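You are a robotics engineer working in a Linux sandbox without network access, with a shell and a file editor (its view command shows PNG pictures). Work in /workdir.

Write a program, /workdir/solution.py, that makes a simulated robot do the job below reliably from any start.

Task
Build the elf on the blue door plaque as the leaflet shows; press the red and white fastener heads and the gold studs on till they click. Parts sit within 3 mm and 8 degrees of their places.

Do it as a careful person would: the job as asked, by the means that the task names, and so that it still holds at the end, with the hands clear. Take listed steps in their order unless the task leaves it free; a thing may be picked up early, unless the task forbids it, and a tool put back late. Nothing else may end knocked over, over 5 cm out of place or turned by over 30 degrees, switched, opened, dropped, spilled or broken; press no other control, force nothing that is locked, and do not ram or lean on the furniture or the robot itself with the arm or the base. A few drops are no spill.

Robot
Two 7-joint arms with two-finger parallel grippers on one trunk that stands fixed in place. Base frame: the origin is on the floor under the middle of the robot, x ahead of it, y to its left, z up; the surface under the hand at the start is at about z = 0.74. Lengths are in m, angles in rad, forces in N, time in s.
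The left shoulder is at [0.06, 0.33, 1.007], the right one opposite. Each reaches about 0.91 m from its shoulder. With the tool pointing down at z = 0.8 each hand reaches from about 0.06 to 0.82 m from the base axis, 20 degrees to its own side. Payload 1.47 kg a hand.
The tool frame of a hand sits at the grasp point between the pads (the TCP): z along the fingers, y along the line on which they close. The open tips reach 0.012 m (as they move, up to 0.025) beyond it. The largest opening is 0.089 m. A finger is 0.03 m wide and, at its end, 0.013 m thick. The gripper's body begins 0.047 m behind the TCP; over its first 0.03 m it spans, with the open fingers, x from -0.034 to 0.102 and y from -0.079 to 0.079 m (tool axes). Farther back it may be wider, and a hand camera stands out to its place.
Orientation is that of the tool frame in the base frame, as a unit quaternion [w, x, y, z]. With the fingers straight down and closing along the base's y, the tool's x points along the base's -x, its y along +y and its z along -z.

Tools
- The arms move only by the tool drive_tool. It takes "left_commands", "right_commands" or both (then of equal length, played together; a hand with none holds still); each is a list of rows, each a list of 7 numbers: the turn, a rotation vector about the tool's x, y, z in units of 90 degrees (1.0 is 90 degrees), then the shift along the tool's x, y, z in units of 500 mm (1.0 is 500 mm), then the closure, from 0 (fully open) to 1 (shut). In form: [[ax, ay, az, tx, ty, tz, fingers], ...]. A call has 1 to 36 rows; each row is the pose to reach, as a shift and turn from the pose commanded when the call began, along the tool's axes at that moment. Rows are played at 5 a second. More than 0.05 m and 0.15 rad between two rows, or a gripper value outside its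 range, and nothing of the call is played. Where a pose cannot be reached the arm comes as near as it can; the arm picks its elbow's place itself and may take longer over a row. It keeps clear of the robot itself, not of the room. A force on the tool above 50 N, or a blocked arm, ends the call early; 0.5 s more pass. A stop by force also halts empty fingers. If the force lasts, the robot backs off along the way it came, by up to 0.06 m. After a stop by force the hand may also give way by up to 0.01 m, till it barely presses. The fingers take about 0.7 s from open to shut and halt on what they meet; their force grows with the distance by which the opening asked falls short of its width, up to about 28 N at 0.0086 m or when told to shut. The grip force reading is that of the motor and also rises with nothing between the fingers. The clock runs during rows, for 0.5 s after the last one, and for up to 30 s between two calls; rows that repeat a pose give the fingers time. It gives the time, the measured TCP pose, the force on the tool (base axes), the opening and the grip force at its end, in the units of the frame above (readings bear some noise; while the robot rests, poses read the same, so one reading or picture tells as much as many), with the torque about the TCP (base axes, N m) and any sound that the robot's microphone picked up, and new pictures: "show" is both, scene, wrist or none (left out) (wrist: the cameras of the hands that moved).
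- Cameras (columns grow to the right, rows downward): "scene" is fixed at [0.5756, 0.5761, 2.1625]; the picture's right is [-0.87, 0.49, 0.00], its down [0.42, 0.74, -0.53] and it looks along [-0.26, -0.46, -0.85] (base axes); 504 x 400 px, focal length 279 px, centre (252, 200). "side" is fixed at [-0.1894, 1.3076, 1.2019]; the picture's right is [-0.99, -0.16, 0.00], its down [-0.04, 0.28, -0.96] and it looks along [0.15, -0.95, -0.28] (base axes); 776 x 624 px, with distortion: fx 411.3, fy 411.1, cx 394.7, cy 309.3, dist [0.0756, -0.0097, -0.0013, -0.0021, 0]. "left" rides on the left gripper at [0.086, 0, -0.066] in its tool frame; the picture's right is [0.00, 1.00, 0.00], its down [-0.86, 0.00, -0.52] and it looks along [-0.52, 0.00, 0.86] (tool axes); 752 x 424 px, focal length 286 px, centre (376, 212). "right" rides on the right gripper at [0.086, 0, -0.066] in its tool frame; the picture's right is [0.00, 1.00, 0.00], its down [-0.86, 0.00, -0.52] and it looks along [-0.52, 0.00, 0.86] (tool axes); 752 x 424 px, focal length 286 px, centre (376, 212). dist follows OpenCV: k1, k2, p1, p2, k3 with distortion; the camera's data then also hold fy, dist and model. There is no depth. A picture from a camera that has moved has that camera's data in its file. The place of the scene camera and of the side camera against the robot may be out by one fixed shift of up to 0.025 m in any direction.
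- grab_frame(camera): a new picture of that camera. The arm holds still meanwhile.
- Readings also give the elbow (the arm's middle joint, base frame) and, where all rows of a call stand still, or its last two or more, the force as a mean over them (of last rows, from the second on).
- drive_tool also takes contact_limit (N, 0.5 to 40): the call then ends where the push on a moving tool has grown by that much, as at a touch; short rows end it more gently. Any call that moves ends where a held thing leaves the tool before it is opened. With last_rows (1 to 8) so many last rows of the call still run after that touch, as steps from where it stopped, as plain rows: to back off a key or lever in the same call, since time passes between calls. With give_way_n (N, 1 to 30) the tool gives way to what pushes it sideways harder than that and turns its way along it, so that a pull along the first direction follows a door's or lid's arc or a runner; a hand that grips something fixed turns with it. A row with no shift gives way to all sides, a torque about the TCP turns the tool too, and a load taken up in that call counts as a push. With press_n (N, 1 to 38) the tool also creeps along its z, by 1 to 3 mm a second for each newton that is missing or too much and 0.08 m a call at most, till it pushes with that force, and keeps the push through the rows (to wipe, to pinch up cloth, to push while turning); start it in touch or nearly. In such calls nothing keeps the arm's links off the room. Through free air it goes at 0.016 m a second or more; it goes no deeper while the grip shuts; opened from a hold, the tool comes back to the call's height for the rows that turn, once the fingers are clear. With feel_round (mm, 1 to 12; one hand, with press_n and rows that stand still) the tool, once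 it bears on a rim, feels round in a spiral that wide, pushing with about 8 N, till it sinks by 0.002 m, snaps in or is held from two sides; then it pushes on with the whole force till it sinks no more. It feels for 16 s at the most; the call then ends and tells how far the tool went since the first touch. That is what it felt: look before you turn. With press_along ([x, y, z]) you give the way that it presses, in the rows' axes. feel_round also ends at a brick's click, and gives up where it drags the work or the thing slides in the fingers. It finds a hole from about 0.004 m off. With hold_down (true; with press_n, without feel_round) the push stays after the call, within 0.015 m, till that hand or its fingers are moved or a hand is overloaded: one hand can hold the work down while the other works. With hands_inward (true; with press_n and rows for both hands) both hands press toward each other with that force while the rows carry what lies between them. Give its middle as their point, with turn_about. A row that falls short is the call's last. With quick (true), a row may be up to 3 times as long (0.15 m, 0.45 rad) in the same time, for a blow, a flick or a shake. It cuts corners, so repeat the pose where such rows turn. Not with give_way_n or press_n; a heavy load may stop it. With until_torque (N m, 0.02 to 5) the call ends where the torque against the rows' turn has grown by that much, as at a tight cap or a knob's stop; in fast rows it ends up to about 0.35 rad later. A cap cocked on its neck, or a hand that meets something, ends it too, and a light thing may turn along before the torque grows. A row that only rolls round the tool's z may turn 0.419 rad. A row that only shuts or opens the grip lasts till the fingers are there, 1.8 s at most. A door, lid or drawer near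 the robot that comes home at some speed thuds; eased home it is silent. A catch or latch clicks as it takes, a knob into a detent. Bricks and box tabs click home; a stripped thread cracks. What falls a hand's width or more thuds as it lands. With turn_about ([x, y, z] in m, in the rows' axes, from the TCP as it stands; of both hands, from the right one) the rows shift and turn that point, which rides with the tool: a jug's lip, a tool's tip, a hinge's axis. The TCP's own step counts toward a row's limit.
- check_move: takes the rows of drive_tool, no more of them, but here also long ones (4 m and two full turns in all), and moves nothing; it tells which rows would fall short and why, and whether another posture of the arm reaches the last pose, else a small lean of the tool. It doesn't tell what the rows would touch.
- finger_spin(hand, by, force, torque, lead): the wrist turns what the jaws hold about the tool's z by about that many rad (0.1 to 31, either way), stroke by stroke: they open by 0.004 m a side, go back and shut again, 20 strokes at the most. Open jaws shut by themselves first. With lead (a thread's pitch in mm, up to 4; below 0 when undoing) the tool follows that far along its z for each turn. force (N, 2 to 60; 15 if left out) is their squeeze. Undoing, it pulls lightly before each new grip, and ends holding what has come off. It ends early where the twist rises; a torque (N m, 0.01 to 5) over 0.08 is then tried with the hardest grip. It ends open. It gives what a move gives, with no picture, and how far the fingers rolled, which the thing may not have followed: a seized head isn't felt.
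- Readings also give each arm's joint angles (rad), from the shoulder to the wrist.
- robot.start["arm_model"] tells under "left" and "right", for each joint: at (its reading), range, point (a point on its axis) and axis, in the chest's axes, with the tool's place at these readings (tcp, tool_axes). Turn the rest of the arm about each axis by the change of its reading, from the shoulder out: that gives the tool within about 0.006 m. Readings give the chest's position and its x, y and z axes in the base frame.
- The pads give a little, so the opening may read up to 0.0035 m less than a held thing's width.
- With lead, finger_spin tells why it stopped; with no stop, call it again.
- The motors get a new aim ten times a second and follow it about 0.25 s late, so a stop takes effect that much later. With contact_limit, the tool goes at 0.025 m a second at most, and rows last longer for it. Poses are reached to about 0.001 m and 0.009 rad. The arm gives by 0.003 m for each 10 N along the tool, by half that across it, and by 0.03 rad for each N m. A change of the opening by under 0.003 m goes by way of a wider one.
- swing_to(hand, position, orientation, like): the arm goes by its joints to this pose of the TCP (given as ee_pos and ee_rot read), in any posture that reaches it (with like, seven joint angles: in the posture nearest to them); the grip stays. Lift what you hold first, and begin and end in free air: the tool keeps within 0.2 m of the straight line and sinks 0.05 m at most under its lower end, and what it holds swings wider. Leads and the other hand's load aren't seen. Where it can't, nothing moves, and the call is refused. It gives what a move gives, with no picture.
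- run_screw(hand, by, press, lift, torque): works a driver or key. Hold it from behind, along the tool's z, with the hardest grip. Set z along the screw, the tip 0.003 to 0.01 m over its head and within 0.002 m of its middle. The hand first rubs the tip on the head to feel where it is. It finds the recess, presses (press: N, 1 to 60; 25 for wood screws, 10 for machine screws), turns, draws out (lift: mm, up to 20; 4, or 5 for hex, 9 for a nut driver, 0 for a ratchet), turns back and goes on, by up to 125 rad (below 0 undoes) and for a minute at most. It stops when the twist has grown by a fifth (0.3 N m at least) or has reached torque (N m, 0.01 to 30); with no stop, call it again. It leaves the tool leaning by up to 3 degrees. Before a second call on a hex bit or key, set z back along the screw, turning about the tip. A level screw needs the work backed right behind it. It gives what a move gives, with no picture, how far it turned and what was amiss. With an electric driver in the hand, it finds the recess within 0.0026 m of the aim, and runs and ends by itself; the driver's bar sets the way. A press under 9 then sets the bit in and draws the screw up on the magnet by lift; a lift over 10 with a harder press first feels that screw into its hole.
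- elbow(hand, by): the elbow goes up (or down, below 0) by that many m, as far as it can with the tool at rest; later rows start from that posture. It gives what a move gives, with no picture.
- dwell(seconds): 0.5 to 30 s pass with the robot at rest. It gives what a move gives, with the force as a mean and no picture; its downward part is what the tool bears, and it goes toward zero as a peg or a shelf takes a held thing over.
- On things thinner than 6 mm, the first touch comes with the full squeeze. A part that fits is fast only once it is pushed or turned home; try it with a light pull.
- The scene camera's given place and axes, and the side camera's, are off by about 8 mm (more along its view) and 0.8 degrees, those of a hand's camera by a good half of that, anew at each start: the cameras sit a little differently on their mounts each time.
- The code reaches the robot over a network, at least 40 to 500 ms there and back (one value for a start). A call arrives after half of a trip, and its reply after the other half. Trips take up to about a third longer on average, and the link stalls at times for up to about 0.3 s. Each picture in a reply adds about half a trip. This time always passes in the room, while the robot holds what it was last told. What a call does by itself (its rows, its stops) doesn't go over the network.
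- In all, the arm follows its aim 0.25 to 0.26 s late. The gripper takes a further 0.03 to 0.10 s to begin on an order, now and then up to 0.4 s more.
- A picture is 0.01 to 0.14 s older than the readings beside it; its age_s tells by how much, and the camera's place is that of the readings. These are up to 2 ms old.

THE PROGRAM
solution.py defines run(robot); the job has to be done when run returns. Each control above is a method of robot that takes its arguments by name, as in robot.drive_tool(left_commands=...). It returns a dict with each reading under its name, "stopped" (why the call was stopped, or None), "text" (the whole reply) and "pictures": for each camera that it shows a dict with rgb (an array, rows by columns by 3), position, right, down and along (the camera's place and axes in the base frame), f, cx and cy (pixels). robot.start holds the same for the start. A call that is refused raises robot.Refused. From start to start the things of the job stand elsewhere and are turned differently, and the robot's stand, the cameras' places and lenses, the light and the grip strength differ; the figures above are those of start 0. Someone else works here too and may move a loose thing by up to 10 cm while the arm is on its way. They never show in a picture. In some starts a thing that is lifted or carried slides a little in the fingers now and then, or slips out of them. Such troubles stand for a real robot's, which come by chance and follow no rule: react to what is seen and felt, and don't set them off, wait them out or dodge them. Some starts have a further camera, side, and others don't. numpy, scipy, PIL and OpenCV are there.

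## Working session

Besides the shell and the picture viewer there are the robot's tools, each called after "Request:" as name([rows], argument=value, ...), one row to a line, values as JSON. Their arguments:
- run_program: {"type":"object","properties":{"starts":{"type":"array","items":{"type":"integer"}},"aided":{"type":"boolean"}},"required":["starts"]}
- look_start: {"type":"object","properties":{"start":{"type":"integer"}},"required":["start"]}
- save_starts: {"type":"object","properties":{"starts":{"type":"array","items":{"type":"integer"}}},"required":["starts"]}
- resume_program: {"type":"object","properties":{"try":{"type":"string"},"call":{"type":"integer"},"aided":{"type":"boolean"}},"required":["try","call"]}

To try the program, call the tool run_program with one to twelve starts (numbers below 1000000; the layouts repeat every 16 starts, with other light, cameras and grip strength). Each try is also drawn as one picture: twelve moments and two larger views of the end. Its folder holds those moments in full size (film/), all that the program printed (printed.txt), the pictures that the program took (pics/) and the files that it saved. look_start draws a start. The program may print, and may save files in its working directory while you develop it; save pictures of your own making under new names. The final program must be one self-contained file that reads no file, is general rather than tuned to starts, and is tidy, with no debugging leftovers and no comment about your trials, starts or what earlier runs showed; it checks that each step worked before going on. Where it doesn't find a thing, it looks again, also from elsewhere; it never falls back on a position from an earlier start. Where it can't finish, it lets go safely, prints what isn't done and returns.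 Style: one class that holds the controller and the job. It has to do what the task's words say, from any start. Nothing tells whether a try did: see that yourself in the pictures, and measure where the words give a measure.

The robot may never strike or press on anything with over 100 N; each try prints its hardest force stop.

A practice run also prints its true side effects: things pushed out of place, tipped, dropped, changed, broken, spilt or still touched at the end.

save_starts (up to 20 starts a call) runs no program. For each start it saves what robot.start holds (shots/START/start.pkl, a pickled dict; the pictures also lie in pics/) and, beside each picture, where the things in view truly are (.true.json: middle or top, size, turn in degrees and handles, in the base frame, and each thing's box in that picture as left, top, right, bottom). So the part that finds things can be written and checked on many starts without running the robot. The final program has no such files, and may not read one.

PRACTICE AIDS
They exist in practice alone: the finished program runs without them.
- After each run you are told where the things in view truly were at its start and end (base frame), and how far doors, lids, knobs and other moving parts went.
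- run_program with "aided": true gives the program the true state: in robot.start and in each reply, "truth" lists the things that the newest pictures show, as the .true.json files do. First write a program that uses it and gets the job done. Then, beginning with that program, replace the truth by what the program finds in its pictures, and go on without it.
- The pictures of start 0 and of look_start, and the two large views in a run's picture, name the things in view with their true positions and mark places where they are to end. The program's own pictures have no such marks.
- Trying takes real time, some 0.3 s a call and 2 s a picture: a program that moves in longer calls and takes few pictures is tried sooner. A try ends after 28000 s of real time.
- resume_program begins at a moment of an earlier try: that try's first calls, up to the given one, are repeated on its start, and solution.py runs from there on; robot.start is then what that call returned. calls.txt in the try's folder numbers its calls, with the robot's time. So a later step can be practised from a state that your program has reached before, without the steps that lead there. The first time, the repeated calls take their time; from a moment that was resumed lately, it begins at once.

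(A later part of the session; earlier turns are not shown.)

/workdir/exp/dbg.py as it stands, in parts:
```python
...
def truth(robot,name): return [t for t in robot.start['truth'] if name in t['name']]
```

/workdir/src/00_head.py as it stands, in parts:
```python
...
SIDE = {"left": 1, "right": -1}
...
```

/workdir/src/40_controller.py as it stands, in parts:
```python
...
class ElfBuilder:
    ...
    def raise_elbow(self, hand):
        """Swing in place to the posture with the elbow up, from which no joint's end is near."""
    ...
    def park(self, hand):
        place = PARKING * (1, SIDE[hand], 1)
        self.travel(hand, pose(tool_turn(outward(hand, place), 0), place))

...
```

```bash
cd /workdir && cat src/00_head.py && head -c 600 src/05_data.py && echo && cat src/10_geometry.py
```

```text
"""Build the elf on the door plaque, in the leaflet's order.

Lengths are in m and angles in rad unless a comment says otherwise. Poses are 4x4 matrices. The plaque's frame has its
origin in the middle of the plaque's face, y toward the elf's head and z up. A flat part's frame lies in its printed
face.
"""
from types import SimpleNamespace as Record

import cv2
import numpy as np
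from scipy.optimize import least_squares
from scipy.spatial import cKDTree
from scipy.spatial.transform import Rotation

MM = 0.001
DEG = np.pi / 180

# The robot.
SIDE = {"left": 1, "right": -1}
OTHER = {"left": "right", "right": "left"}
DOWN = np.diag([-1.0, 1.0, -1.0])
FULL_OPENING = 0.089
PAD_HALF = 0.015
FINGER_THICK = 0.013
CAMERA_PLACE = np.array([0.086, 0.0, -0.066])
CAMERA_SLANT = 31 * DEG
SHOULDER = np.array([0.06, 0.33, 1.007])
REACH = 0.635
PARKING = np.array([0.42, 0.52, 1.0])
SWING_Z = 0.9
EASY_JOINTS = np.array([1.7, 2.0, 1.6, 3.05, 2.2, 2.9, 2.95])

# The kit.
TABLE_Z = 0.740
BOARD_Z = TABLE_Z + 6 * MM
FOAM_Z = TABLE_Z + 15 * MM
PLAQUE_Z = TABLE_Z + 14 * MM
PLAQUE_HALF = np.array([0.125, 0.165])
THICK = 5.5 * MM
HOLE_RADIUS = 2.75 * MM
PEG_RADIUS = 2.4 * MM
CAP_RADIUS = 7 * MM
CAP_HEIGHT = 11 * MM

# Pegs on the plaque's +x side, in mm: x, y and the height of the tip.
PEGS = {"shoulder": (31.0, 26.4, 17.7), "elbow": (67.65, 13.3, 17.7), "wrist": (80.4, -7.35, 13.0),
        "hip": (22.5, -49.15, 17.7), "knee": (32.6, -83.8, 17.7), "ankle": (38.2, -138.8, 17.7)}
EYE_PEGS = ((-14.25, 64.6, 19.0), (9.85, 64.6, 19.0))

# Holes of the flat parts, in mm.
HOLES = {"sleeve": ((-19.45, 0), (19.45, 0)), "thigh": ((-18.05, 0), (18.05, 0)),
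         "hand": ((67.55, 13.45), (80.55, -7.6)), "boot": ((32.6, -83.75), (38.2, -138.85)),
         "tunic": ((-31, 26.4), (31, 26.4), (-22.5, -49.15), (22.5, -49.15)), "head": ((-14.25, 64.6), (9.85, 64.6))}

# Raised knobs, in mm: middle, half sizes and height.
KNOBS = {"tunic": ((0.0, -32.3), (9.0, 7.0), 10.5), "head": ((-1.4, 53.6), (6.0, 6.0), 12.5)}

PAINT = {"card": (225, 222, 220), "green": (112, 174, 100), "pine": (64, 120, 100), "red": (218, 68, 38),
         "skin": (230, 190, 160), "orange": (240, 155, 50), "tan": (185, 152, 92), "black": (42, 42, 44),
         "hole": (55, 52, 50)}

# The snow flakes printed on the plaque: x,y in the plaque's frame, in units of 0.01 mm.
FLAKES = """
    -9246,15085 7855,15044 6771,14483 -11632,11194 -9747,12319 -8232,9235 7547,10774 8038,9140 -11057,7178 -8240,8261
    -7924,7136 5894,8290 7312,7358 7537,8308 8012,7424 10389,8836 10612,8256 11513,8789 -8516,6169 -7650,6067
    -6532,5518 4997,5933 6212,6299 -11857,4102 -10700,3885 -9807,3592 6946,4082 8337,4857 8370,3606 9613,3914
    11471,4983 -8392,2108 9088,1580 9670,2831 11396,2022 11970,2215 -9885,-7 -5349,-25 10262,-94 -11017,-2748
    -5800,-2541 7193,-3984 11362,-3578 -7075,-6317


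# ---------------------------------------------------------------- geometry

def pose(turn=None, shift=(0, 0, 0)):
    matrix = np.eye(4)
    matrix[:3, :3] = np.eye(3) if turn is None else turn
    matrix[:3, 3] = shift
    return matrix


def flat_pose(x, y, z, yaw):
    return pose(Rotation.from_euler("z", yaw).as_matrix(), (x, y, z))


def nudge(six):
    """The pose for a shift followed by a rotation vector."""
    return pose(Rotation.from_rotvec(six[3:6]).as_matrix(), six[:3])


def as_six(matrix):
    return np.r_[matrix[:3, 3], Rotation.from_matrix(matrix[:3, :3]).as_rotvec()]


def inv(matrix):
    return pose(matrix[:3, :3].T, -matrix[:3, :3].T @ matrix[:3, 3])


def moved(matrix, shift):
    return pose(matrix[:3, :3], matrix[:3, 3] + shift)


def raised(matrix, height):
    return moved(matrix, (0, 0, height))


def apply(matrix, points):
    """Carry points into the outer frame; points with two coordinates have z = 0."""
    points = np.asarray(points, float)
    return points @ matrix[:3, :points.shape[-1]].T + matrix[:3, 3]


def yaw_of(matrix):
    return np.arctan2(matrix[1, 0], matrix[0, 0])


def slope_of(matrix):
    return np.arccos(np.clip(matrix[2, 2], -1, 1))


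def wrap(angle):
    return (angle + np.pi) % (2 * np.pi) - np.pi


def heading(angle):
    return np.stack([np.cos(angle), np.sin(angle)], -1)


def unit(vectors):
    return vectors / (np.linalg.norm(vectors, axis=-1, keepdims=True) + 1e-12)


def tool_turn(yaw, tilt, roll=0.0):
    """A tool orientation: yaw 0 has the camera toward the robot, and a positive tilt lifts the camera's side."""
    return Rotation.from_euler("ZYX", (yaw, tilt, roll)).as_matrix() @ DOWN


def tool_angles(tool):
    return Rotation.from_matrix(tool[:3, :3] @ DOWN).as_euler("ZYX")


def tip_depth(opening):
    """How far the finger tips reach beyond the TCP; the fingers swing on links 0.055 m long."""
    return np.sqrt(0.055 ** 2 - (0.0355 - (FULL_OPENING - opening) / 2) ** 2) - 0.030


def number_pairs(text):
    return np.array([pair.split(",") for pair in text.split()], float)


def disc(radius):
    return cv2.getStructuringElement(cv2.MORPH_ELLIPSE, (2 * int(round(radius)) + 1,) * 2)


def fill(image, polygon, value):
    cv2.fillPoly(image, [np.round(np.asarray(polygon) * 16).astype(np.int32)], value, shift=4)


def circle(middle, radius, count=32):
    return np.asarray(middle) + radius * heading(np.arange(count) * 2 * np.pi / count)


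def sample(image, points, outside=0.0):
    """Bilinear values of an image at pixel places of any shape."""
    flat = np.asarray(points, np.float32).reshape(-1, 2)
    flat = np.pad(flat, ((0, -len(flat) % 512), (0, 0))).reshape(-1, 512, 2)
    values = cv2.remap(image, flat, None, cv2.INTER_LINEAR, borderValue=(outside,) * 4)
    shape = np.shape(points)[:-1]
    return values.reshape(-1, *image.shape[2:])[:int(np.prod(shape))].reshape(shape + image.shape[2:])


def ground_grid(middle, half, step):
    """A square-celled grid over the table; columns run along x and rows along y."""
    count = np.ceil(np.broadcast_to(half, 2) / step).astype(int)
    corner = np.asarray(middle[:2]) - count * step
    xy = np.stack(np.meshgrid(*(corner[k] + np.arange(2 * count[k] + 1) * step for k in (0, 1))), -1)
    return Record(corner=corner, step=step, xy=xy, shape=xy.shape[:2])


def cells(grid, points):
    return (np.asarray(points)[..., :2] - grid.corner) / grid.step


# ---------------------------------------------------------------- cameras

def project(view, points):
    local = apply(inv(view.camera), points)
    return local[..., :2] / np.maximum(local[..., 2:], 1e-3) * view.f + view.centre


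def rays(view, pixels):
    flat = (np.asarray(pixels, float) - view.centre) / view.f
    return unit(np.concatenate([flat, np.ones_like(flat[..., :1])], -1) @ view.camera[:3, :3].T)


def on_level(view, pixels, z):
    """Where the rays through these pixels meet the height z."""
    way, eye = rays(view, pixels), view.camera[:3, 3]
    return eye + way * ((z - eye[2]) / np.minimum(way[..., 2:], -1e-3))


def free_mask(view):
    """1 where the picture isn't hidden by the hand's own fingers."""
    mask = np.ones(view.rgb.shape[:2], np.uint8)
    tip, inner = tip_depth(view.opening), view.opening / 2
    for side in (-1, 1):
        finger = [(x * PAD_HALF, side * (inner + y), tip - back) for x in (-1, 1)
                  for y, back in ((0, 0), (FINGER_THICK, 0), (0, 0.07), (0.027, 0.04))]
        link = [(x * 0.02, side * y, tip - back) for x in (-1, 1)
                for y, back in ((inner, 0.045), (inner + 0.036, 0.04), (0.015, 0.085), (0.075, 0.075))]
        for body in (finger, link):
            fill(mask, cv2.convexHull(project(view, apply(view.tool, body)).astype(np.float32))[:, 0], 0)
    mask[[0, -1]] = mask[:, [0, -1]] = 0
    return cv2.erode(mask, disc(3)).astype(np.float32)


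def from_above(view, grid, z):
    """The picture redrawn on a level grid at height z, and where it shows anything."""
    pixels = project(view, np.dstack([grid.xy, np.full(grid.shape, z)])).astype(np.float32)
    coarse = grid.step * view.f / max(view.camera[2, 3] - z, 0.05)
    rgb = cv2.GaussianBlur(view.rgb, (0, 0), 0.4 * coarse) if coarse > 1.3 else view.rgb
    return cv2.remap(rgb, pixels, None, cv2.INTER_LINEAR), cv2.remap(view.free, pixels, None, cv2.INTER_LINEAR) > 0.9


def tint(rgb):
    """Red against green and green against blue, both nearly free of brightness."""
    rgb = np.asarray(rgb, np.float32)
    return (rgb[..., :2] - rgb[..., 1:]) / (rgb.sum(-1, keepdims=True) + 40)


# ---------------------------------------------------------------- the plaque

FLAKE_PLACES = number_pairs(FLAKES) * 0.01 * MM


def find_flakes(view):
    """Pixel places of small white spots on blue."""
    grey = view.rgb @ np.float32([0.6, 0.4, 0.0])
    ground = cv2.morphologyEx(cv2.GaussianBlur(grey, (0, 0), 0.8), cv2.MORPH_OPEN, np.ones((15, 15), np.uint8))
    bright = cv2.GaussianBlur(grey - ground, (0, 0), 0.7) > 20
    count, labels, boxes, _ = cv2.connectedComponentsWithStats(bright.astype(np.uint8))
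    spots = []
    for label in range(1, count):
        x, y, w, h, area = boxes[label]
        if not 2 <= area <= 190 or min(x, y) < 4 or x + w > grey.shape[1] - 4 or y + h > grey.shape[0] - 4:
            continue
        window = np.s_[y - 3:y + h + 3, x - 3:x + w + 3]
        spot = cv2.dilate((labels[window] == label).astype(np.uint8), np.ones((3, 3), np.uint8)) > 0
        ring = view.rgb[window][~spot]
        if np.mean(ring[:, 2] > 1.12 * ring[:, 0]) < 0.95 or ring[:, 0].std() > 11:
            continue
        weight = np.clip(grey[window] - np.median(grey[window][~spot]), 0, None) * spot
        rows, columns = np.mgrid[window]
        spots.append(np.array([(weight * columns).sum(), (weight * rows).sum()]) / weight.sum())
    return np.reshape(spots, (-1, 2))


def plaque_from_flakes(view, guess=None, slack=6 * MM):
    """The plaque's pose as this one picture shows it, with the matched flakes and their pixels; or None."""
    pixels = find_flakes(view)
    if len(pixels) < 9:
        return None
    level = PLAQUE_Z if guess is None else guess[2, 3]
    seen = on_level(view, pixels, level)[:, :2] @ (1, 1j)
    model = FLAKE_PLACES @ (1, 1j)
    if guess is None:
        yaws, scales, origin, span = np.arange(0, 360, 2) * DEG, np.arange(0.92, 1.09, 0.02), np.median(seen), 0.2
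    else:
        turns = np.arange(-(slack // (4 * MM)), slack // (4 * MM) + 1)
        yaws, scales, origin, span = yaw_of(guess) + turns * 1.5 * DEG, (1.0,), guess[:2, 3] @ (1, 1j), slack
    size = 2.5 * MM if guess is None or slack > 8 * MM else 1.2 * MM
    bins = int(2 * span / size) + 2
    best = (0,)
    for factor in (scale * np.exp(1j * yaw) for yaw in yaws for scale in scales):
        offsets = (seen[:, None] - factor * model - origin).ravel()
        offsets = offsets[np.maximum(abs(offsets.real), abs(offsets.imag)) < span]
        index = ((offsets.real + span) // size * bins + (offsets.imag + span) // size).astype(int)
        votes = np.bincount(index, minlength=bins * bins).reshape(bins, bins)
        votes = votes[1:, 1:] + votes[:-1, 1:] + votes[1:, :-1] + votes[:-1, :-1]
        if votes.max() > best[0]:
            cell = (np.array(np.unravel_index(votes.argmax(), votes.shape)) + 1) * size - span
            best = (votes.max(), factor * model + origin + cell @ (1, 1j))
    if best[0] < 8:
        return None
    expected = project(view, np.c_[best[1].real, best[1].imag, np.full(len(model), level)])
    intrinsic = np.array([[view.f, 0, view.centre[0]], [0, view.f, view.centre[1]], [0, 0, 1]])
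    points = np.c_[FLAKE_PLACES, np.zeros(len(model))]
    per_mm = view.f * MM / (view.camera[2, 3] - level)
    for reach in (max(3.5 * per_mm, 4), max(2.5 * per_mm, 3), 2.0, 1.0, 0.7):
        distance, nearest = cKDTree(expected).query(pixels)
        good = distance < reach
        if good.sum() < 9:
            return None
        _, turn, shift = cv2.solvePnP(points[nearest[good]], pixels[good], intrinsic, None, flags=cv2.SOLVEPNP_SQPNP)
        turn, shift = cv2.solvePnPRefineLM(points[nearest[good]], pixels[good], intrinsic, None, turn, shift)
        expected = cv2.projectPoints(points, turn, shift, intrinsic, None)[0][:, 0]
    found = view.camera @ nudge(np.r_[shift[:, 0], turn[:, 0]])
    if slope_of(found) > 6 * DEG or abs(found[2, 3] - level) > 0.03 or good.sum() < (18 if guess is None else 9):
        return None
    return Record(pose=found, points=FLAKE_PLACES[nearest[good]], pixels=pixels[good])


# ---------------------------------------------------------------- flat parts

def make_drawing(kind, mirrored=False):
    """A part's outline, holes and colour edges, in a frame whose origin is the middle of its holes."""
    flip = np.array([-1 if mirrored else 1, 1])
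    origin = np.mean(HOLES[kind], 0) * flip * MM
    holes = np.array(HOLES[kind]) * flip * MM - origin
    layers = [(entry.split(":")[0].strip(), number_pairs(entry.split(":")[1]) * flip * 0.1 * MM - origin)
              for entry in PRINTS[kind].split(";")[:-1]]
    layers += [("hole", circle(hole, HOLE_RADIUS)) for hole in holes]
    outline = layers[0][1]
    low, high = outline.min(0), outline.max(0)
    grid = ground_grid((low + high) / 2, (high - low) / 2 + 6 * MM, 0.125 * MM)
    names = ["outside"] + list(PAINT)
    labels = np.zeros(grid.shape, np.uint8)
    for name, polygon in layers:
        fill(labels, cells(grid, polygon), names.index(name))
    colours = np.float32([(0, 0, 0)] + list(PAINT.values()))
    depth = cv2.distanceTransform((labels > 0).astype(np.uint8), cv2.DIST_L2, 5) * grid.step
    knob = None
    if kind in KNOBS:
        middle, half, height = (np.array(value) * MM for value in KNOBS[kind])
        knob = Record(middle=middle - origin, half=half, height=float(height))

    def look_up(image, points):
        column, row = np.round(cells(grid, points)).astype(int).T
        return image[row, column]

    edges = []
    for name, polygon in layers[1:]:
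        ring = np.vstack([polygon, polygon[:1]])
        along = np.r_[0, np.cumsum(np.linalg.norm(np.diff(ring, axis=0), axis=1))]
        steps = np.arange(0, along[-1], (0.7 if name == "hole" else 1.2) * MM)
        behind, points, ahead = (np.stack([np.interp((steps + d) % along[-1], along, ring[:, k]) for k in (0, 1)], 1)
                                 for d in (-0.7 * MM, 0, 0.7 * MM))
        normals = unit(ahead - behind) @ np.array([[0, -1], [1, 0]])
        normals *= np.sign(cv2.contourArea(polygon.astype(np.float32), oriented=True))
        inner, outer = look_up(labels, points - 0.4 * MM * normals), look_up(labels, points + 0.4 * MM * normals)
        keep = (inner == names.index(name)) & (outer < inner) & (look_up(labels, points - 1.5 * MM * normals) == inner)
        rim = look_up(depth, points) < 1.8 * MM
        keep &= np.where(rim, name != "skin", look_up(labels, points + 1.5 * MM * normals) == outer)
        if knob:
            keep &= (abs(points - knob.middle) > knob.half + 4 * MM).any(1)
        change = colours[np.maximum(outer, 1)] - colours[inner]
        # The white rim is too thin to be told from what lies beyond it by brightness, so only colour counts there.
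        axis = np.where(rim[:, None], np.sign(change[:, :1] - change[:, 1:2]) * np.array([1, -1, 0]), change)
        edges.append(np.c_[points, normals, axis / ((axis * change).sum(1, keepdims=True) + 1e-9), rim][keep])
    edges = np.vstack(edges)
    inside = grid.xy[::8, ::8][labels[::8, ::8] > 0]
    return Record(kind=kind, name=kind + (" (mirrored)" if mirrored else ""), origin=origin, holes=holes, knob=knob,
                  outline=outline, middle=inside.mean(0), points=edges[:, :2], normals=edges[:, 2:4],
                  axes=edges[:, 4:7], rim=edges[:, 7], grid=grid, rgb=colours[labels], inside=labels > 0,
                  symmetric=kind in ("sleeve", "thigh"), stamps={})


def appearance(rgb):
    """Channels for matching a part's print against a picture."""
    return np.dstack([tint(rgb) * np.float32([5, 3]), 0.45 * np.log(rgb.mean(-1) + 40)]).astype(np.float32)


def stamp(drawing, yaw, step):
    """Weights and appearance of a part turned by yaw, on a grid centred on the part's middle."""
    key = (round(yaw / DEG), step)
    if key not in drawing.stamps:
        if step not in drawing.stamps:
            share = cv2.GaussianBlur(drawing.inside.astype(np.float32), (0, 0), 0.45 * step / drawing.grid.step)
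            paint = cv2.GaussianBlur(drawing.rgb, (0, 0), 0.45 * step / drawing.grid.step)
            drawing.stamps[step] = np.dstack([appearance(paint / np.maximum(share, 0.01)[..., None]), share])
        reach = np.linalg.norm(drawing.outline - drawing.middle, axis=1).max()
        xy = ground_grid((0, 0), reach, step).xy @ flat_pose(0, 0, 0, yaw)[:2, :2] + drawing.middle
        values = sample(drawing.stamps[step], cells(drawing.grid, xy))
        weight = np.clip(2 * values[..., 3] - 1, 0, 1)
        drawing.stamps[key] = (weight / weight.sum(), values[..., :3])
    return drawing.stamps[key]


def match_print(view, drawing, middle, reach, z, yaws=None, count=1):
    """The best level poses of a part whose middle is within reach of a point, each with its misfit."""
    step = 2.5 * MM if drawing.knob else 1.5 * MM
    if yaws is None:
        yaws = np.arange(0, 180 if drawing.symmetric else 360, 8) * DEG
    half = len(stamp(drawing, 0, step)[0]) // 2
    places = ground_grid(middle, reach, step)
    grid = ground_grid(middle, (np.array(places.shape[::-1]) // 2 + half - 0.5) * step, step)
    rgb, seen = from_above(view, grid, z)
    looks = appearance(rgb)
    misfits = []
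    for yaw in yaws:
        weight, paint = stamp(drawing, round(wrap(yaw) / (2 * DEG)) * 2 * DEG, step)
        image = np.dstack([looks, (looks ** 2).sum(-1), seen]) * seen[..., None]
        kernel = np.dstack([-2 * paint, np.ones_like(weight), (paint ** 2).sum(-1) - 0.2]) * weight[..., None]
        misfits.append(0.2 + sum(cv2.matchTemplate(np.float32(image[..., part]), np.float32(kernel[..., part]),
                                                   cv2.TM_CCORR) for part in (np.s_[:3], np.s_[3:])))
    misfits = np.array(misfits)
    least, found = misfits.min(0), []
    for _ in range(count):
        row, column = np.unravel_index(least.argmin(), least.shape)
        spot = flat_pose(*places.xy[row, column], z, yaws[misfits[:, row, column].argmin()])
        found.append((float(least[row, column]), spot @ pose(None, (*-drawing.middle, 0))))
        least[np.linalg.norm(places.xy - places.xy[row, column], axis=-1) < 0.02] = np.inf
    return found


def edge_offsets(view, drawing, part, reach):
    """Look along each edge's normal for the expected change of colour."""
    spots = project(view, apply(part, drawing.points))
    tangents = project(view, apply(part, drawing.points + drawing.normals[:, ::-1] * (-MM, MM))) - spots
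    outward = project(view, apply(part, drawing.points + drawing.normals * MM)) - spots
    normals = unit(tangents[:, ::-1] * (-1, 1))
    normals *= np.sign((normals * outward).sum(1))[:, None]
    steps = np.arange(-reach - 1.5, reach + 1.6, 0.5)
    line = spots[:, None] + normals[:, None] * steps[:, None]
    profile = (sample(view.rgb, line) * drawing.axes[:, None]).sum(-1)
    slope = profile[:, 4:] - profile[:, :-4]
    steps = steps[2:-2]
    peak = np.argmax(slope[:, 1:-1] * (1 - 0.4 * (steps[1:-1] / reach) ** 2), 1) + 1
    before, top, after = (slope[np.arange(len(peak)), peak + k] for k in (-1, 0, 1))
    offset = steps[peak] + 0.5 * np.clip((after - before) / (2 * np.maximum(2 * top - before - after, 1e-6)), -1, 1)
    visible = sample(view.free, spots) > 0.9
    found = visible & (top > 0.2) & (top >= before - 0.02) & (top >= after - 0.02)
    return Record(targets=spots + normals * offset[:, None], normals=normals, offset=offset, visible=visible,
                  found=found)


def fit_print(views, drawing, guess, spread=(0.02, 0.02, 0.008, 0.2, 0.2, 0.5), reaches=(6, 6, 4, 3, 2, 1.5, 1.5)):
    """Refine a part's pose on the colour edges. spread is how far the guess may be out, in the part's frame."""
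    centre = pose(None, (*drawing.middle, 0))
    trust = np.r_[1 / np.array(spread), 1 / 0.15]
    state = np.zeros(7)

    def at(values):
        return guess @ centre @ nudge(values) @ inv(centre)

    def residuals(values, seen):
        points = apply(at(values), drawing.points)
        return np.concatenate([(((project(view, points) - edge.targets) * edge.normals).sum(1)
                                + values[6] * drawing.rim)[edge.found] for view, edge in zip(views, seen)])

    for reach in reaches:
        seen = [edge_offsets(view, drawing, at(state), reach) for view in views]
        error = residuals(state, seen)
        if len(error) < 25:
            return Record(pose=guess, score=0.0, visible=0.0, doubt=np.full(6, np.inf))
        slopes = np.stack([(residuals(state + 1e-5 * axis, seen) - error) / 1e-5 for axis in np.eye(7)], 1)
        change = np.zeros(7)
        for _ in range(4):
            # Neighbouring edge points err alike, so each counts for less than its own scatter would suggest.
            weight = 1 / (1 + ((error + slopes @ change) / (0.22 * reach)) ** 2) ** 2 / (0.45 * reach) ** 2
            normal = slopes.T @ (slopes * weight[:, None]) + np.diag(trust ** 2)
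            change = -np.linalg.solve(normal, slopes.T @ (error * weight) + trust ** 2 * state)
        state += change
    seen = [edge_offsets(view, drawing, at(state), 2) for view in views]
    visible = sum(edge.visible.sum() for edge in seen)
    hits = sum((edge.found & (abs(edge.offset) < 0.9)).sum() for edge in seen)
    return Record(pose=at(state), score=hits / max(visible, 1), visible=visible / len(views) / len(drawing.points),
                  doubt=np.sqrt(np.diag(np.linalg.inv(normal)))[:6])
```

```bash
cd /workdir && cat src/20_arm.py src/40_controller.py
```

```text
# ---------------------------------------------------------------- the arms

def outward(hand, places):
    """The yaw that has the camera on the side away from the shoulder; the wrist's last joint is centred there."""
    places = np.asarray(places)
    return np.arctan2(places[..., 1] - SIDE[hand] * SHOULDER[1], places[..., 0] - SHOULDER[0]) + np.pi


def unwound_angles(hand, tool):
    """Yaw, tilt and roll, with the yaw inside the range of the wrist's last joint."""
    angles, middle = tool_angles(tool), outward(hand, tool[:3, 3])
    angles[0] = middle + wrap(angles[0] - middle)
    return angles


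def path(hand, stations, step):
    """Poses in short steps through the stations, the first left out."""
    poses = []
    for start, end in zip(stations, stations[1:]):
        angles, turn = unwound_angles(hand, start), unwound_angles(hand, end) - unwound_angles(hand, start)
        shift = end[:3, 3] - start[:3, 3]
        count = int(np.ceil(max(np.linalg.norm(shift) / step, np.linalg.norm(turn) / 0.13) - 1e-6))
        poses += [pose(tool_turn(*(angles + share * turn)), start[:3, 3] + share * shift)
                  for share in np.arange(1, count + 1) / max(count, 1)]
    return poses or [stations[-1]]


def row_for(start, target, closure):
    six = as_six(inv(start) @ target)
    return [*(six[3:] / (np.pi / 2)).tolist(), *(six[:3] / 0.5).tolist(), closure]


def arm_shape(hand, tools):
    """How the arm stands at these tool poses with its elbow up: shoulder to wrist, the wrist's bend and its twist."""
    along = tools[..., :3, 2]
    flange = tools[..., :3, 3] - 0.247 * along - SHOULDER * (1, SIDE[hand], 1)
    forearm = unit(flange)
    for _ in range(3):
        across = unit(forearm - along * (forearm * along).sum(-1, keepdims=True))
        wrist = flange - 0.076 * across
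        span = np.linalg.norm(wrist, axis=-1)
        droop = np.arccos(np.clip((0.3512 ** 2 + span ** 2 - 0.2977 ** 2) / (2 * 0.3512 * span), -1, 1))
        slope = (np.arcsin(wrist[..., 2] / span) - droop - 12.75 * DEG)[..., None]
        level = unit(wrist[..., :2])
        forearm = np.concatenate([level * np.cos(slope), np.sin(slope)], -1)
    above = np.concatenate([-level * np.sin(slope), np.cos(slope)], -1)
    bend = np.arccos((forearm * along).sum(-1))
    # A tool that points above the forearm's line gets there only by way of the straight wrist.
    bend = np.where(-(along * above).sum(-1) < -0.5 * np.sin(bend), -bend, bend)
    twist = np.arctan2((across * tools[..., :3, 1]).sum(-1), (across * tools[..., :3, 0]).sum(-1))
    return Record(span=span, bend=bend, twist=twist, bearing=np.arctan2(level[..., 1], level[..., 0]))


def strain(hand, tools):
    """0 for a pose that the arm takes with ease, rising to 1 at its limits."""
    arm = arm_shape(hand, tools)
    yaw = wrap(np.arctan2(-tools[..., 0, 1], tools[..., 1, 1]) - outward(hand, tools[..., :3, 3]))
    return np.max([(arm.span - 0.60) / (REACH - 0.60), (0.24 - arm.span) / 0.04, (0.5 - arm.bend) / 0.25,
                   (np.maximum(abs(arm.twist), abs(yaw)) - 2.0) / 0.7, np.zeros_like(yaw)], 0)


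def aim_camera(target, distance, yaw, tilt, off=0.0):
    """The tool pose whose camera sees a point from this distance, by the angle off toward the fingers."""
    turn = tool_turn(yaw, tilt)
    sight = np.array([-np.sin(CAMERA_SLANT - off), 0, np.cos(CAMERA_SLANT - off)])
    return pose(turn, np.asarray(target) - turn @ (CAMERA_PLACE + distance * sight))


def camera_pose(hand, target, distance, turn, tilt):
    """The easy pose from which the camera sees a point nearly as wished; turn counts from the outward yaw."""
    options = [(turn + more, lean) for more in np.arange(-2, 2.1, 0.2) for lean in np.arange(-20, 56, 3) * DEG]
    tools = np.array([aim_camera(target, distance, outward(hand, target) + yaw, lean) for yaw, lean in options])
    costs = [0.25 * abs(yaw - turn) + 1.5 * abs(lean - tilt) for yaw, lean in options]
    load = strain(hand, tools)
    return tools[np.argmin(costs + 0.3 * load + 10 * (load > 0.9))]


def fit_mount(sightings, level=None):
    """The camera's offset on its mount and the plaque's pose that explain all sightings, and their scatter in px."""
    rough = sightings[0][1].pose
    start = flat_pose(*rough[:3, 3], yaw_of(rough))

    def residuals(values):
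        plaque = start @ nudge(values[6:])
        errors = [(project(Record(camera=view.given @ nudge(values), f=view.f, centre=view.centre),
                           apply(plaque, seen.points)) - seen.pixels).ravel() for view, seen in sightings]
        touch = [] if level is None else [(plaque[2, 3] - level) / (0.1 * MM)]
        return np.concatenate(errors + [values[:6] / 0.01, touch])

    fit = least_squares(residuals, np.zeros(12), x_scale=MM, loss="soft_l1", f_scale=1.0)
    return nudge(fit.x), start @ nudge(fit.x[6:]), np.sqrt(np.mean(fit.fun ** 2))


# ---------------------------------------------------------------- the robot and its job

class Trouble(Exception):
    """A step didn't go as planned and has to be tried anew."""


class ElfBuilder:
    def __init__(self, robot):
        self.robot = robot
        self.reply = robot.start
        self.opening = {hand: FULL_OPENING for hand in SIDE}
        self.mount = {hand: np.eye(4) for hand in SIDE}
        self.plaque = {}

    # ------------------------------------------------------------ moving

    def tool(self, hand):
        """The tool's measured pose."""
        w, x, y, z = self.reply[hand + "_ee_rot"]
        return pose(Rotation.from_quat((x, y, z, w)).as_matrix(), self.reply[hand + "_ee_pos"])

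    def width(self, hand):
        return self.reply[hand + "_gripper_width"]

    def force(self, hand):
        return np.array(self.reply[hand + "_force"])

    def drive(self, hand, poses, opening=None, **options):
        """Play these poses as rows. Tells whether the arm went all the way."""
        if opening is not None:
            self.opening[hand] = opening
        closure = float(np.clip(1 - self.opening[hand] / FULL_OPENING, 0, 1))
        start = self.tool(hand)
        for first in range(0, len(poses), 20):
            batch = poses[first:first + 20]
            rows = [row_for(start, target, closure) for target in batch]
            self.reply = self.robot.drive_tool(**{hand + "_commands": rows}, **options)
            if self.reply["stopped"] or "out of reach" in self.reply["text"]:
                return False
            start = batch[-1]
        return True

    def move(self, hand, *targets, opening=None, step=0.045, rest=1, **options):
        poses = path(hand, (self.tool(hand),) + targets, step)
        return self.drive(hand, poses + poses[-1:] * rest, opening, **options)

    def ease(self, hand, target, step=4 * MM, **options):
        """A short move under force control, which also lands closer to its aim than a plain one."""
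        return self.move(hand, target, step=step, **{"give_way_n": 15, **options})

    def set_opening(self, hand, opening):
        self.drive(hand, [self.tool(hand)] * 2, opening)

    def joints(self, hand):
        return np.array(self.reply[hand + "_joint angles"])

    def raise_elbow(self, hand):
        """Swing in place to the posture with the elbow up, from which no joint's end is near."""
        tool = self.tool(hand)
        self.move(hand, raised(tool, max(SWING_Z - tool[2, 3], 0)))
        tool = self.tool(hand)
        arm, joints = arm_shape(hand, tool), self.joints(hand)
        like = np.array([-SIDE[hand] * arm.bearing, 0.2, 0, joints[3], 0, abs(arm.bend), SIDE[hand] * arm.twist])
        x, y, z, w = Rotation.from_matrix(tool[:3, :3]).as_quat()
        self.reply = self.robot.swing_to(hand=hand, position=tool[:3, 3].tolist(), orientation=[w, x, y, z],
                                         like=like.tolist())

    def travel(self, hand, target, **options):
        """Go through free air to a pose, by way of the higher of the two ends."""
        for _ in range(3):
            tool = self.tool(hand)
            top = max(tool[2, 3], target[2, 3])
            arrived = self.move(hand, raised(tool, top - tool[2, 3]), raised(target, top - target[2, 3]), target,
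                                **options)
            if arrived and (abs(self.joints(hand)) < EASY_JOINTS).all():
                return
            self.raise_elbow(hand)
        raise Trouble(f"the {hand} arm doesn't get to its place")

    def park(self, hand):
        place = PARKING * (1, SIDE[hand], 1)
        self.travel(hand, pose(tool_turn(outward(hand, place), 0), place))

    # ------------------------------------------------------------ looking

    def view_from(self, hand, picture):
        axes = Rotation.from_matrix(np.stack([picture[name] for name in ("right", "down", "along")], 1)).as_matrix()
        given = pose(axes, picture["position"])
        view = Record(hand=hand, rgb=picture["rgb"].astype(np.float32), f=picture["f"], given=given,
                      centre=np.array([picture["cx"], picture["cy"]]) - 0.5, camera=given @ self.mount[hand],
                      tool=self.tool(hand), opening=self.width(hand))
        view.free = free_mask(view)
        return view

    def look(self, hand):
        return self.view_from(hand, self.robot.grab_frame(camera=hand)["pictures"][hand])

    def look_at(self, hand, target, distance, turn=0.0, tilt=CAMERA_SLANT):
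        self.travel(hand, camera_pose(hand, target, distance, turn, tilt), rest=2)
        return self.look(hand)

    def calibrate(self, hand, rough):
        """Find how the hand's camera sits on its mount, and the plaque in this arm's own frame."""
        sightings = []
        for distance, turn, tilt in ((0.3, 0, 31), (0.25, -1.3, 10), (0.22, 0, 0), (0.25, 1.3, 10), (0.22, 0, 45)):
            view = self.look_at(hand, rough[:3, 3], distance, turn, tilt * DEG)
            seen = plaque_from_flakes(view, rough, 30 * MM)
            if seen:
                sightings.append((view, seen))
        self.mount[hand], self.plaque[hand], scatter = fit_mount(sightings)
        return sightings, scatter
```

```bash
cd /workdir && cat build.py sh.py exp/lib.py exp/dbg.py exp/common.py exp/e6.py
```

```text
"""python3 build.py [experiment.py] -> solution.py"""
import sys,glob
s=''.join(open(f).read() for f in sorted(glob.glob('/workdir/src/*.py')))
for f in sys.argv[1:]: s+='\n\n'+open(f).read()
open('/workdir/solution.py','w').write(s); compile(s,'s','exec'); print(len(s.split('\n')),'lines')
"""python3 sh.py run_dir "idx expr or tag" cols scale [x0 y0 x1 y1]"""
import sys,pickle,cv2,numpy as np
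sys.path.insert(0,'exp'); from show import mont
S=pickle.load(open(sys.argv[1]+'/shots.pkl','rb'))
try: idx=list(eval(sys.argv[2]))
except NameError: idx=[i for i,s in enumerate(S) if s.tag in sys.argv[2].split(',')]
box=list(map(int,sys.argv[5:9])) or [0,0,752,424]
ims=[]
for i in idx:
    im=np.ascontiguousarray(S[i].rgb[box[1]:box[3],box[0]:box[2],::-1]); sc=float(sys.argv[4]); im=cv2.resize(im,None,fx=sc,fy=sc,interpolation=cv2.INTER_CUBIC if sc>1 else cv2.INTER_AREA)
    cv2.putText(im,'%d %s'%(i,S[i].tag),(3,14),0,.5,(0,255,255)); ims.append(im)
mont(ims,int(sys.argv[3]),'v/a.png'); print(idx)
import glob,pickle,time
exec(''.join(open(f).read() for f in sorted(glob.glob('/workdir/src/*.py')) if int(f.split('/')[-1][:2])<40))
np.set_printoptions(precision=2,suppress=True,linewidth=200)
def oldview(p,he):
    M=np.stack([p['right'],p['down'],p['along']],1); U,_,Vt=np.linalg.svd(M)
    v=Record(rgb=p['rgb'].astype(np.float32),f=p['f'],centre=np.array([p['cx'],p['cy']])-.5,camera=pose(U@Vt,p['position'])@nudge(he),tool=pose(p['tcp'][1],p['tcp'][0]),opening=p.get('width',.089))
    v.free=free_mask(v); return v
def draw(v,fits=(),scale=1,box=None):
    im=np.clip(v.rgb[...,::-1],0,255).astype(np.uint8).copy()
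    for c in cv2.findContours((v.free>.5).astype(np.uint8),cv2.RETR_LIST,cv2.CHAIN_APPROX_NONE)[0]: cv2.polylines(im,[c],True,(0,255,255))
    im=cv2.resize(im,None,fx=scale,fy=scale,interpolation=cv2.INTER_CUBIC)
    for d,T in fits:
        e=edge_offsets(v,d,T,2)
        for u,ok in zip((project(v,apply(T,d.points))+.5)*scale-.5,e.found&(abs(e.offset)<.9)): cv2.circle(im,tuple(np.int32(np.clip(u,-1e4,1e4)+.5)),max(scale//2-1,0),(255,0,0) if ok else (255,0,255),-1)
    if box is not None:
        c=np.int32(np.clip(box[0],box[1],np.array(v.rgb.shape[1::-1])-box[1])*scale); r=box[1]*scale; im=im[c[1]-r:c[1]+r,c[0]-r:c[0]+r]
    return im
from show import mont
import pickle, time
np.set_printoptions(precision=2,suppress=True,linewidth=200)
K6=np.array([1e3,1e3,1e3,57.3,57.3,57.3])
def extra(r): return [l for l in r['text'].split('\n') if l and not l.startswith(('t:','left_','right_','chest','truth','right joints','left joints'))]
class X(ElfBuilder):
    shots=[]; tag=''
    def look(s,h):
        v=super().look(h); v.tag=s.tag; w=Record(**vars(v)); w.rgb=v.rgb.astype(np.uint8); w.free=v.free.astype(np.uint8); s.shots.append(w); return v
    def save(s): pickle.dump(s.shots,open('shots.pkl','wb')); pickle.dump((s.mount,s.plaque),open('cal.pkl','wb'))
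    def say(s,h,tag='',T=None):
        e='' if T is None else 'err %s'%(np.r_[s.tool(h)[:3,3]-T[:3,3],Rotation.from_matrix(s.tool(h)[:3,:3]@T[:3,:3].T).as_rotvec()]*K6)
        print(tag,'t%.1f'%s.reply['t'],s.tool(h)[:3,3]*1e3,e,'F',s.force(h),'w %.1f %.0fN'%(s.width(h)*1e3,s.reply[h+'_gripper_force']),(s.reply['stopped'] or '')[:70],[l for l in extra(s.reply) if l!=s.reply['stopped']][:3] or '')
def truth(robot,name): return [t for t in robot.start['truth'] if name in t['name']]
DR={(k,m):make_drawing(k,m) for k in PRINTS for m in((False,True) if k in('hand','boot') else (False,))}
def seat(kind,side):
    f=np.array([side,1])
    if kind in('sleeve','thigh'):
        a,c=[np.array(PEGS[n][:2])*f*MM for n in(('shoulder','elbow') if kind=='sleeve' else ('hip','knee'))]
        return flat_pose(*(a+c)/2,THICK,np.arctan2(*(c-a)[::-1]))
    return flat_pose(*DR[kind,side<0].origin,2*THICK if kind!='head' else 0.0168,0)
def setup(robot,hands):
    b=X(robot); rough=plaque_from_flakes(b.view_from('right',robot.start['pictures']['right'])).pose
    for h in SIDE: b.park(h)
    for h in hands:
        b.tag='cal'; S,sc=b.calibrate(h,rough); print(h,len(S),'scatter %.2f'%sc,as_six(b.mount[h])*K6,as_six(b.plaque[h])*K6)
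        if h!=hands[-1]: b.park(h)
    return b
def close_look(b,h,d,c):
    b.tag=d.kind; c=np.array([c[0],c[1],0.752])
    vs=[b.look_at(h,c,0.2,0,31*DEG)]
    m=match_print(vs[0],d,c,0.04,0.753); f=fit_print(vs,d,m[0][1]); c=apply(f.pose,d.middle)
    vs.append(b.look_at(h,c,0.17,0,0)); f=fit_print(vs,d,f.pose)
    print(d.name,'misfit %.2f score %.2f'%(m[0][0],f.score),as_six(f.pose)*K6,'slope %.1f'%(slope_of(f.pose)/DEG)); return f.pose
def grasp_pose(point,yaw,tilt,width,depth):
    """tool in the part's frame; lowest finger corner at z=-depth over point"""
    R=tool_turn(yaw,tilt); corner=np.array([-np.sign(tilt)*(PAD_HALF-0.003),0,tip_depth(width)])
    low=tip_depth(width)*np.cos(tilt)+PAD_HALF*abs(np.sin(tilt))
    p=np.array([point[0],point[1],0])-R@corner; p[2]=low-depth
    return pose(R,p)
def pick(b,h,T,width,margin=0.012):
    b.move(h,raised(b.tool(h),0.0),raised(T,0.05),opening=width+margin); b.ease(h,raised(T,0.012),step=0.01); b.say(h,'above',raised(T,0.012))
    b.ease(h,T,step=0.002,contact_limit=3); b.say(h,'down',T)
    b.set_opening(h,0); b.say(h,'shut',T); G=b.tool(h)
    b.move(h,raised(G,0.05),step=0.015); b.say(h,'lifted'); return G
def place(b,h,d,held,S,tip=0.0177,give=2,off=(0,0)):
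    P=b.plaque[h]; up=tip+THICK-S[2,3]
    T=raised(P@S,up+0.008)@inv(held)
    b.move(h,raised(T,0.04),T,rest=2); b.tag='hover'; v=b.look(h)
    f=fit_print([v],d,v.tool@held,spread=(.004,.004,.0007,.05,.05,.2)); pl=plaque_from_flakes(v,P)
    print('in hand',as_six(inv(held)@inv(v.tool)@f.pose)*K6,'score %.2f vis %.2f'%(f.score,f.visible),'plaque',pl and (as_six(inv(P)@pl.pose)*K6,len(pl.points)))
    held=inv(v.tool)@f.pose
    T=moved(P@S,(off[0],off[1],0))@inv(held)
    for i in range(2): b.ease(h,raised(T,up+0.002)); b.say(h,'aim',raised(T,up+0.002))
    b.ease(h,raised(T,0.001),step=0.002,contact_limit=6,give_way_n=give); b.say(h,'insert',T)
    b.tag='in'; b.look(h)
    b.set_opening(h,b.width(h)+0.007); b.say(h,'open',T); b.move(h,raised(b.tool(h),0.05),step=0.015)
    b.tag='after'; v=b.look(h); f=fit_print([v],d,P@S); print('after',as_six(inv(P@S)@f.pose)*K6,'score %.2f'%f.score)
def best_yaw(h,part,S,cands,tilt):
    out=[]
    for yaw in cands:
        g=pose(tool_turn(yaw,tilt)); out.append((max(abs(unwound_angles(h,A@g)[0]-SIDE[h]*READY_YAW) for A in(part,S)),yaw))
    return min(out)[1]
def run(robot):
    b=X(robot)
    for h in SIDE:
        b.tag='start'; v=b.view_from(h,robot.start['pictures'][h]); s=plaque_from_flakes(v)
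        if s: rough=s.pose
    pickle.dump(robot.start['truth'],open('truth.pkl','wb'))
    re=b.raise_elbow
    def f(h): j=b.joints(h); re(h); print('SWING',j,b.joints(h))
    b.raise_elbow=f
    for h in SIDE: b.park(h)
    try:
      for h in SIDE:
        b.tag='cal'; S,sc=b.calibrate(h,rough); print(h,len(S),'scatter %.2f'%sc,as_six(b.mount[h])*K6,as_six(b.plaque[h])*K6)
        p=b.plaque[h][:3,3]
        b.tag='leaflet'; b.travel(h,pose(tool_turn(np.pi,75*DEG),p+[0.1 if p[0]>.6 else .14,-0.03,0.13]) if h=='right' else pose(tool_turn(np.pi,60*DEG),p+[0.05,0.1,0.16]),rest=2); b.look(h)
        b.tag='survey'
        for dx,dy in((.1,.22),(.1,.46),(-.09,.46),(-.09,.22)):
            b.look_at(h,p+[dx,SIDE[h]*dy,0],0.28)
        b.park(h)
    finally: b.save()
```

```bash
cd /workdir && python3 sh.py runs/010_start16 "survey,leaflet" 3 0.8 && cat start0/pics/000_right.json | head -40; python3 - <<'E'
import pickle
for t in pickle.load(open('/workdir/runs/010_start16/truth.pkl','rb')): print(t)
E
```

```text
[5, 6, 7, 8, 9, 15, 16, 17, 18, 19]
{"position": [0.3333, -0.1932, 1.1008], "right": [0.0007, 1.0, 0.0], "down": [0.8568, -0.0007, 0.5156], "along": [0.5156, -0.0003, -0.8568], "f": 286.0, "cx": 376.0, "cy": 212.0, "age_s": 0.047}{'name': 'door plaque', 'centre': [0.552, 0.025, 0.756], 'size': [0.25, 0.33, 0.033], 'yaw': -90.0, 'tilt': 0, 'foot_top_z': [0.74, 0.773]}
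{'name': 'elf hand', 'centre': [0.39, -0.24, 0.749], 'size': [0.056, 0.076, 0.006], 'yaw': -3.0, 'tilt': 0, 'foot_top_z': [0.746, 0.751]}
{'name': 'elf boot', 'centre': [0.688, -0.406, 0.749], 'size': [0.06, 0.09, 0.006], 'yaw': 49.0, 'tilt': 0, 'foot_top_z': [0.746, 0.751]}
{'name': 'elf hand', 'centre': [0.528, 0.512, 0.748], 'size': [0.057, 0.077, 0.006], 'yaw': -119.0, 'tilt': 9, 'foot_top_z': [0.739, 0.757]}
{'name': 'elf boot', 'centre': [0.553, 0.242, 0.753], 'size': [0.06, 0.09, 0.006], 'yaw': -108.0, 'tilt': 10, 'foot_top_z': [0.743, 0.762]}
{'name': 'elf sleeve', 'centre': [0.416, -0.376, 0.749], 'size': [0.061, 0.029, 0.006], 'yaw': 162.0, 'tilt': 0, 'foot_top_z': [0.746, 0.751]}
{'name': 'elf sleeve', 'centre': [0.768, 0.02, 0.743], 'size': [0.061, 0.029, 0.006], 'yaw': -87.0, 'tilt': 0, 'foot_top_z': [0.74, 0.745]}
{'name': 'elf thigh', 'centre': [0.393, 0.332, 0.743], 'size': [0.064, 0.035, 0.006], 'yaw': 69.0, 'tilt': 0, 'foot_top_z': [0.74, 0.745]}
{'name': 'elf thigh', 'centre': [0.429, 0.458, 0.752], 'size': [0.064, 0.035, 0.006], 'yaw': -58.0, 'tilt': 19, 'foot_top_z': [0.738, 0.765]}
{'name': 'elf tunic', 'centre': [0.619, -0.233, 0.763], 'size': [0.128, 0.111, 0.016], 'yaw': -177.0, 'tilt': 0, 'foot_top_z': [0.755, 0.771]}
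{'name': 'elf head', 'centre': [0.739, 0.386, 0.757], 'size': [0.129, 0.134, 0.018], 'yaw': 100.0, 'tilt': 8, 'foot_top_z': [0.736, 0.779]}
{'name': 'fastener head', 'centre': [0.443, -0.328, 0.751], 'size': [0.014, 0.014, 0.011], 'yaw': 47.0, 'tilt': 0, 'foot_top_z': [0.746, 0.757]}
{'name': 'fastener head', 'centre': [0.36, -0.135, 0.745], 'size': [0.014, 0.014, 0.011], 'yaw': -31.0, 'tilt': 0, 'foot_top_z': [0.74, 0.751]}
{'name': 'fastener head', 'centre': [0.55, -0.149, 0.751], 'size': [0.014, 0.014, 0.011], 'yaw': -105.0, 'tilt': 0, 'foot_top_z': [0.746, 0.757]}
{'name': 'fastener head', 'centre': [0.424, -0.123, 0.745], 'size': [0.014, 0.014, 0.011], 'yaw': 28.0, 'tilt': 0, 'foot_top_z': [0.74, 0.751]}
{'name': 'fastener head', 'centre': [0.454, -0.28, 0.751], 'size': [0.014, 0.014, 0.011], 'yaw': 144.0, 'tilt': 0, 'foot_top_z': [0.746, 0.757]}
```

View /workdir/v/a.png

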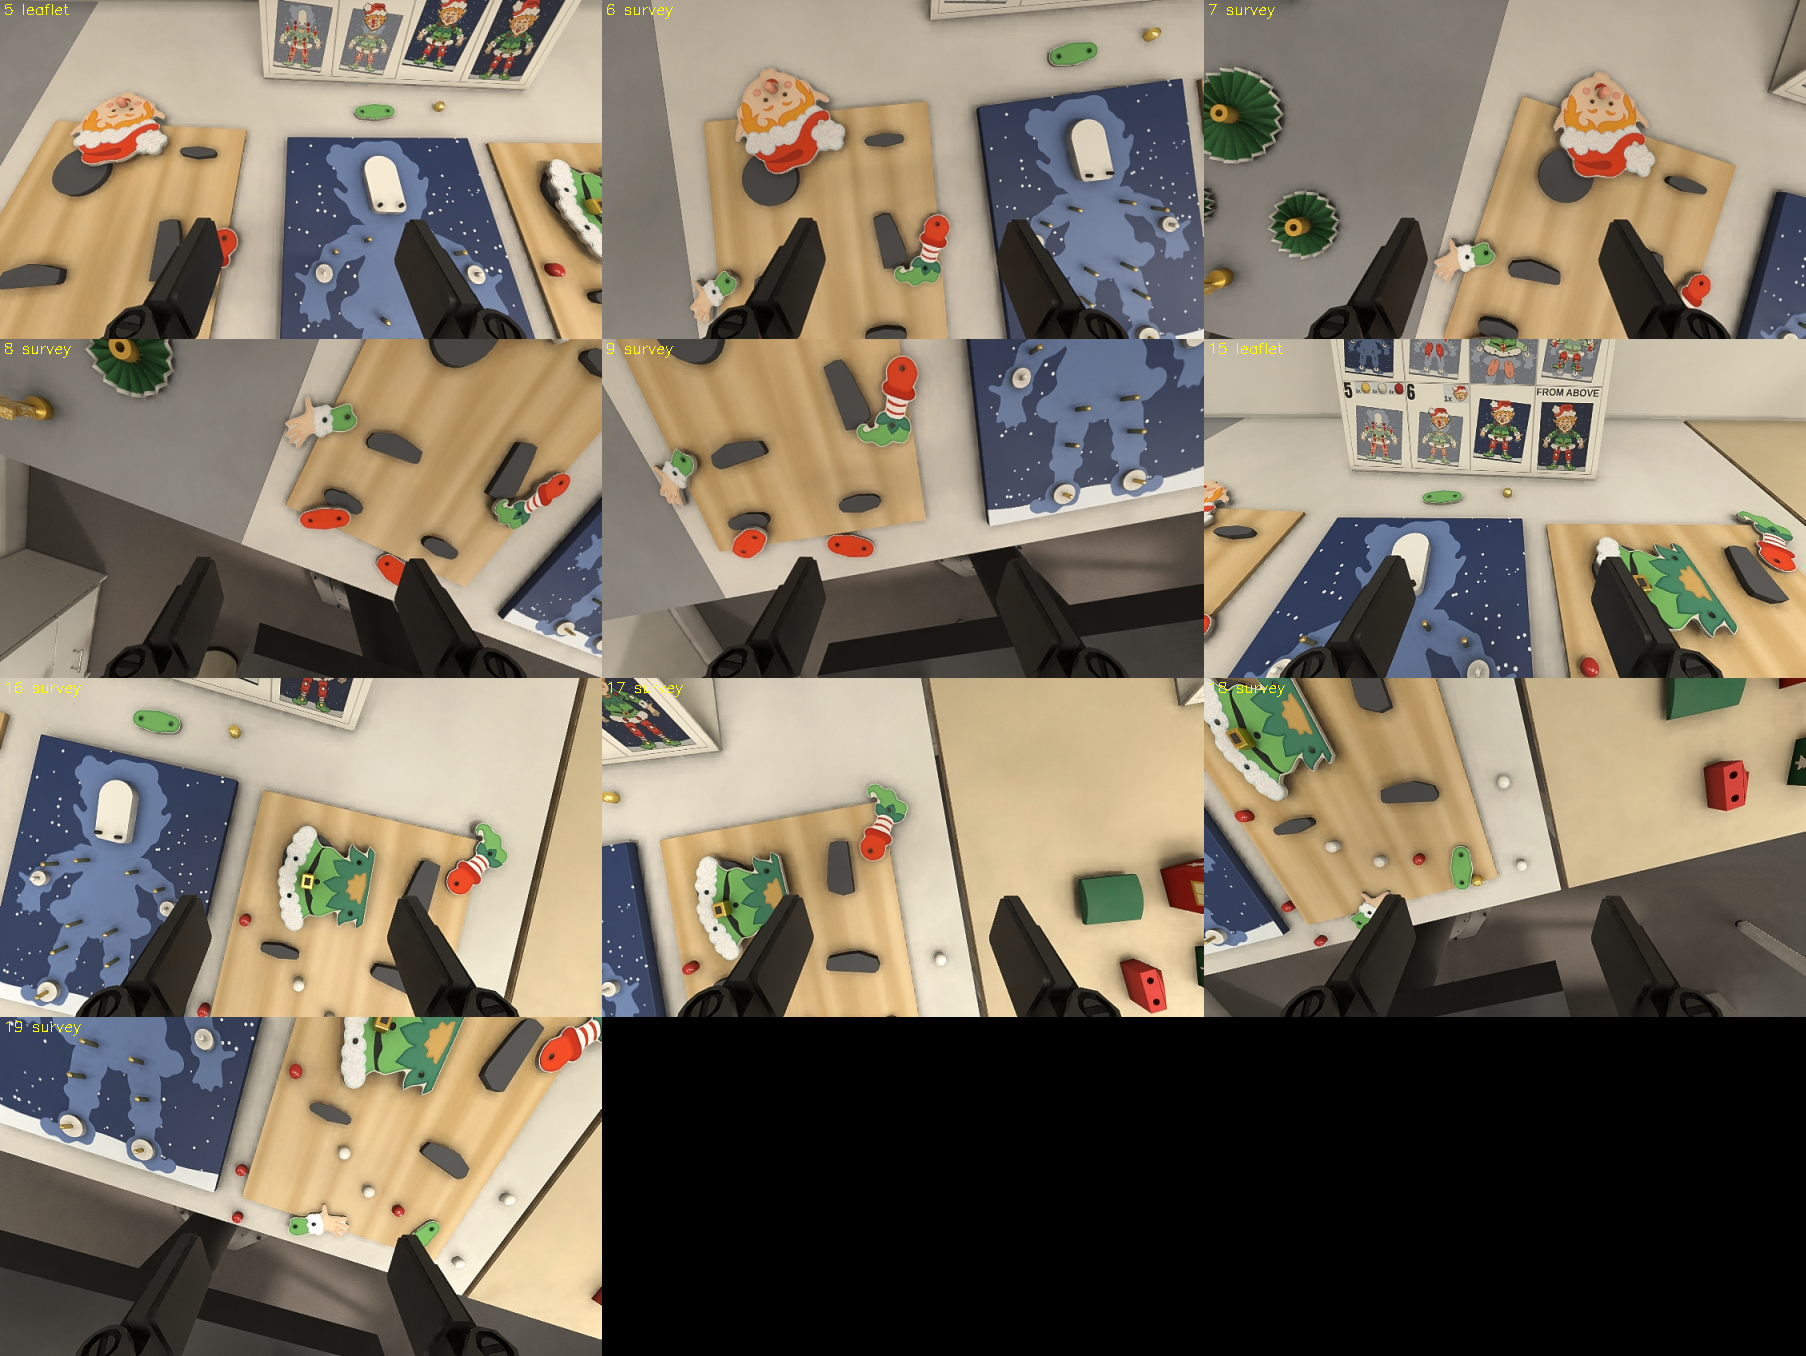

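```bash
cd /workdir && python3 - <<'E'
s=open('exp/e6.py').read()
s=s.replace("    for h in SIDE: b.park(h)\n    try:","    for h in SIDE: b.raise_elbow(h)\n    for h in SIDE: b.park(h)\n    try:")
open('exp/e6.py','w').write(s)
E
python3 build.py exp/dbg.py exp/e6.py; rm -f exp/ba2.pkl exp/ba4.pkl
```

```text
823 lines
```

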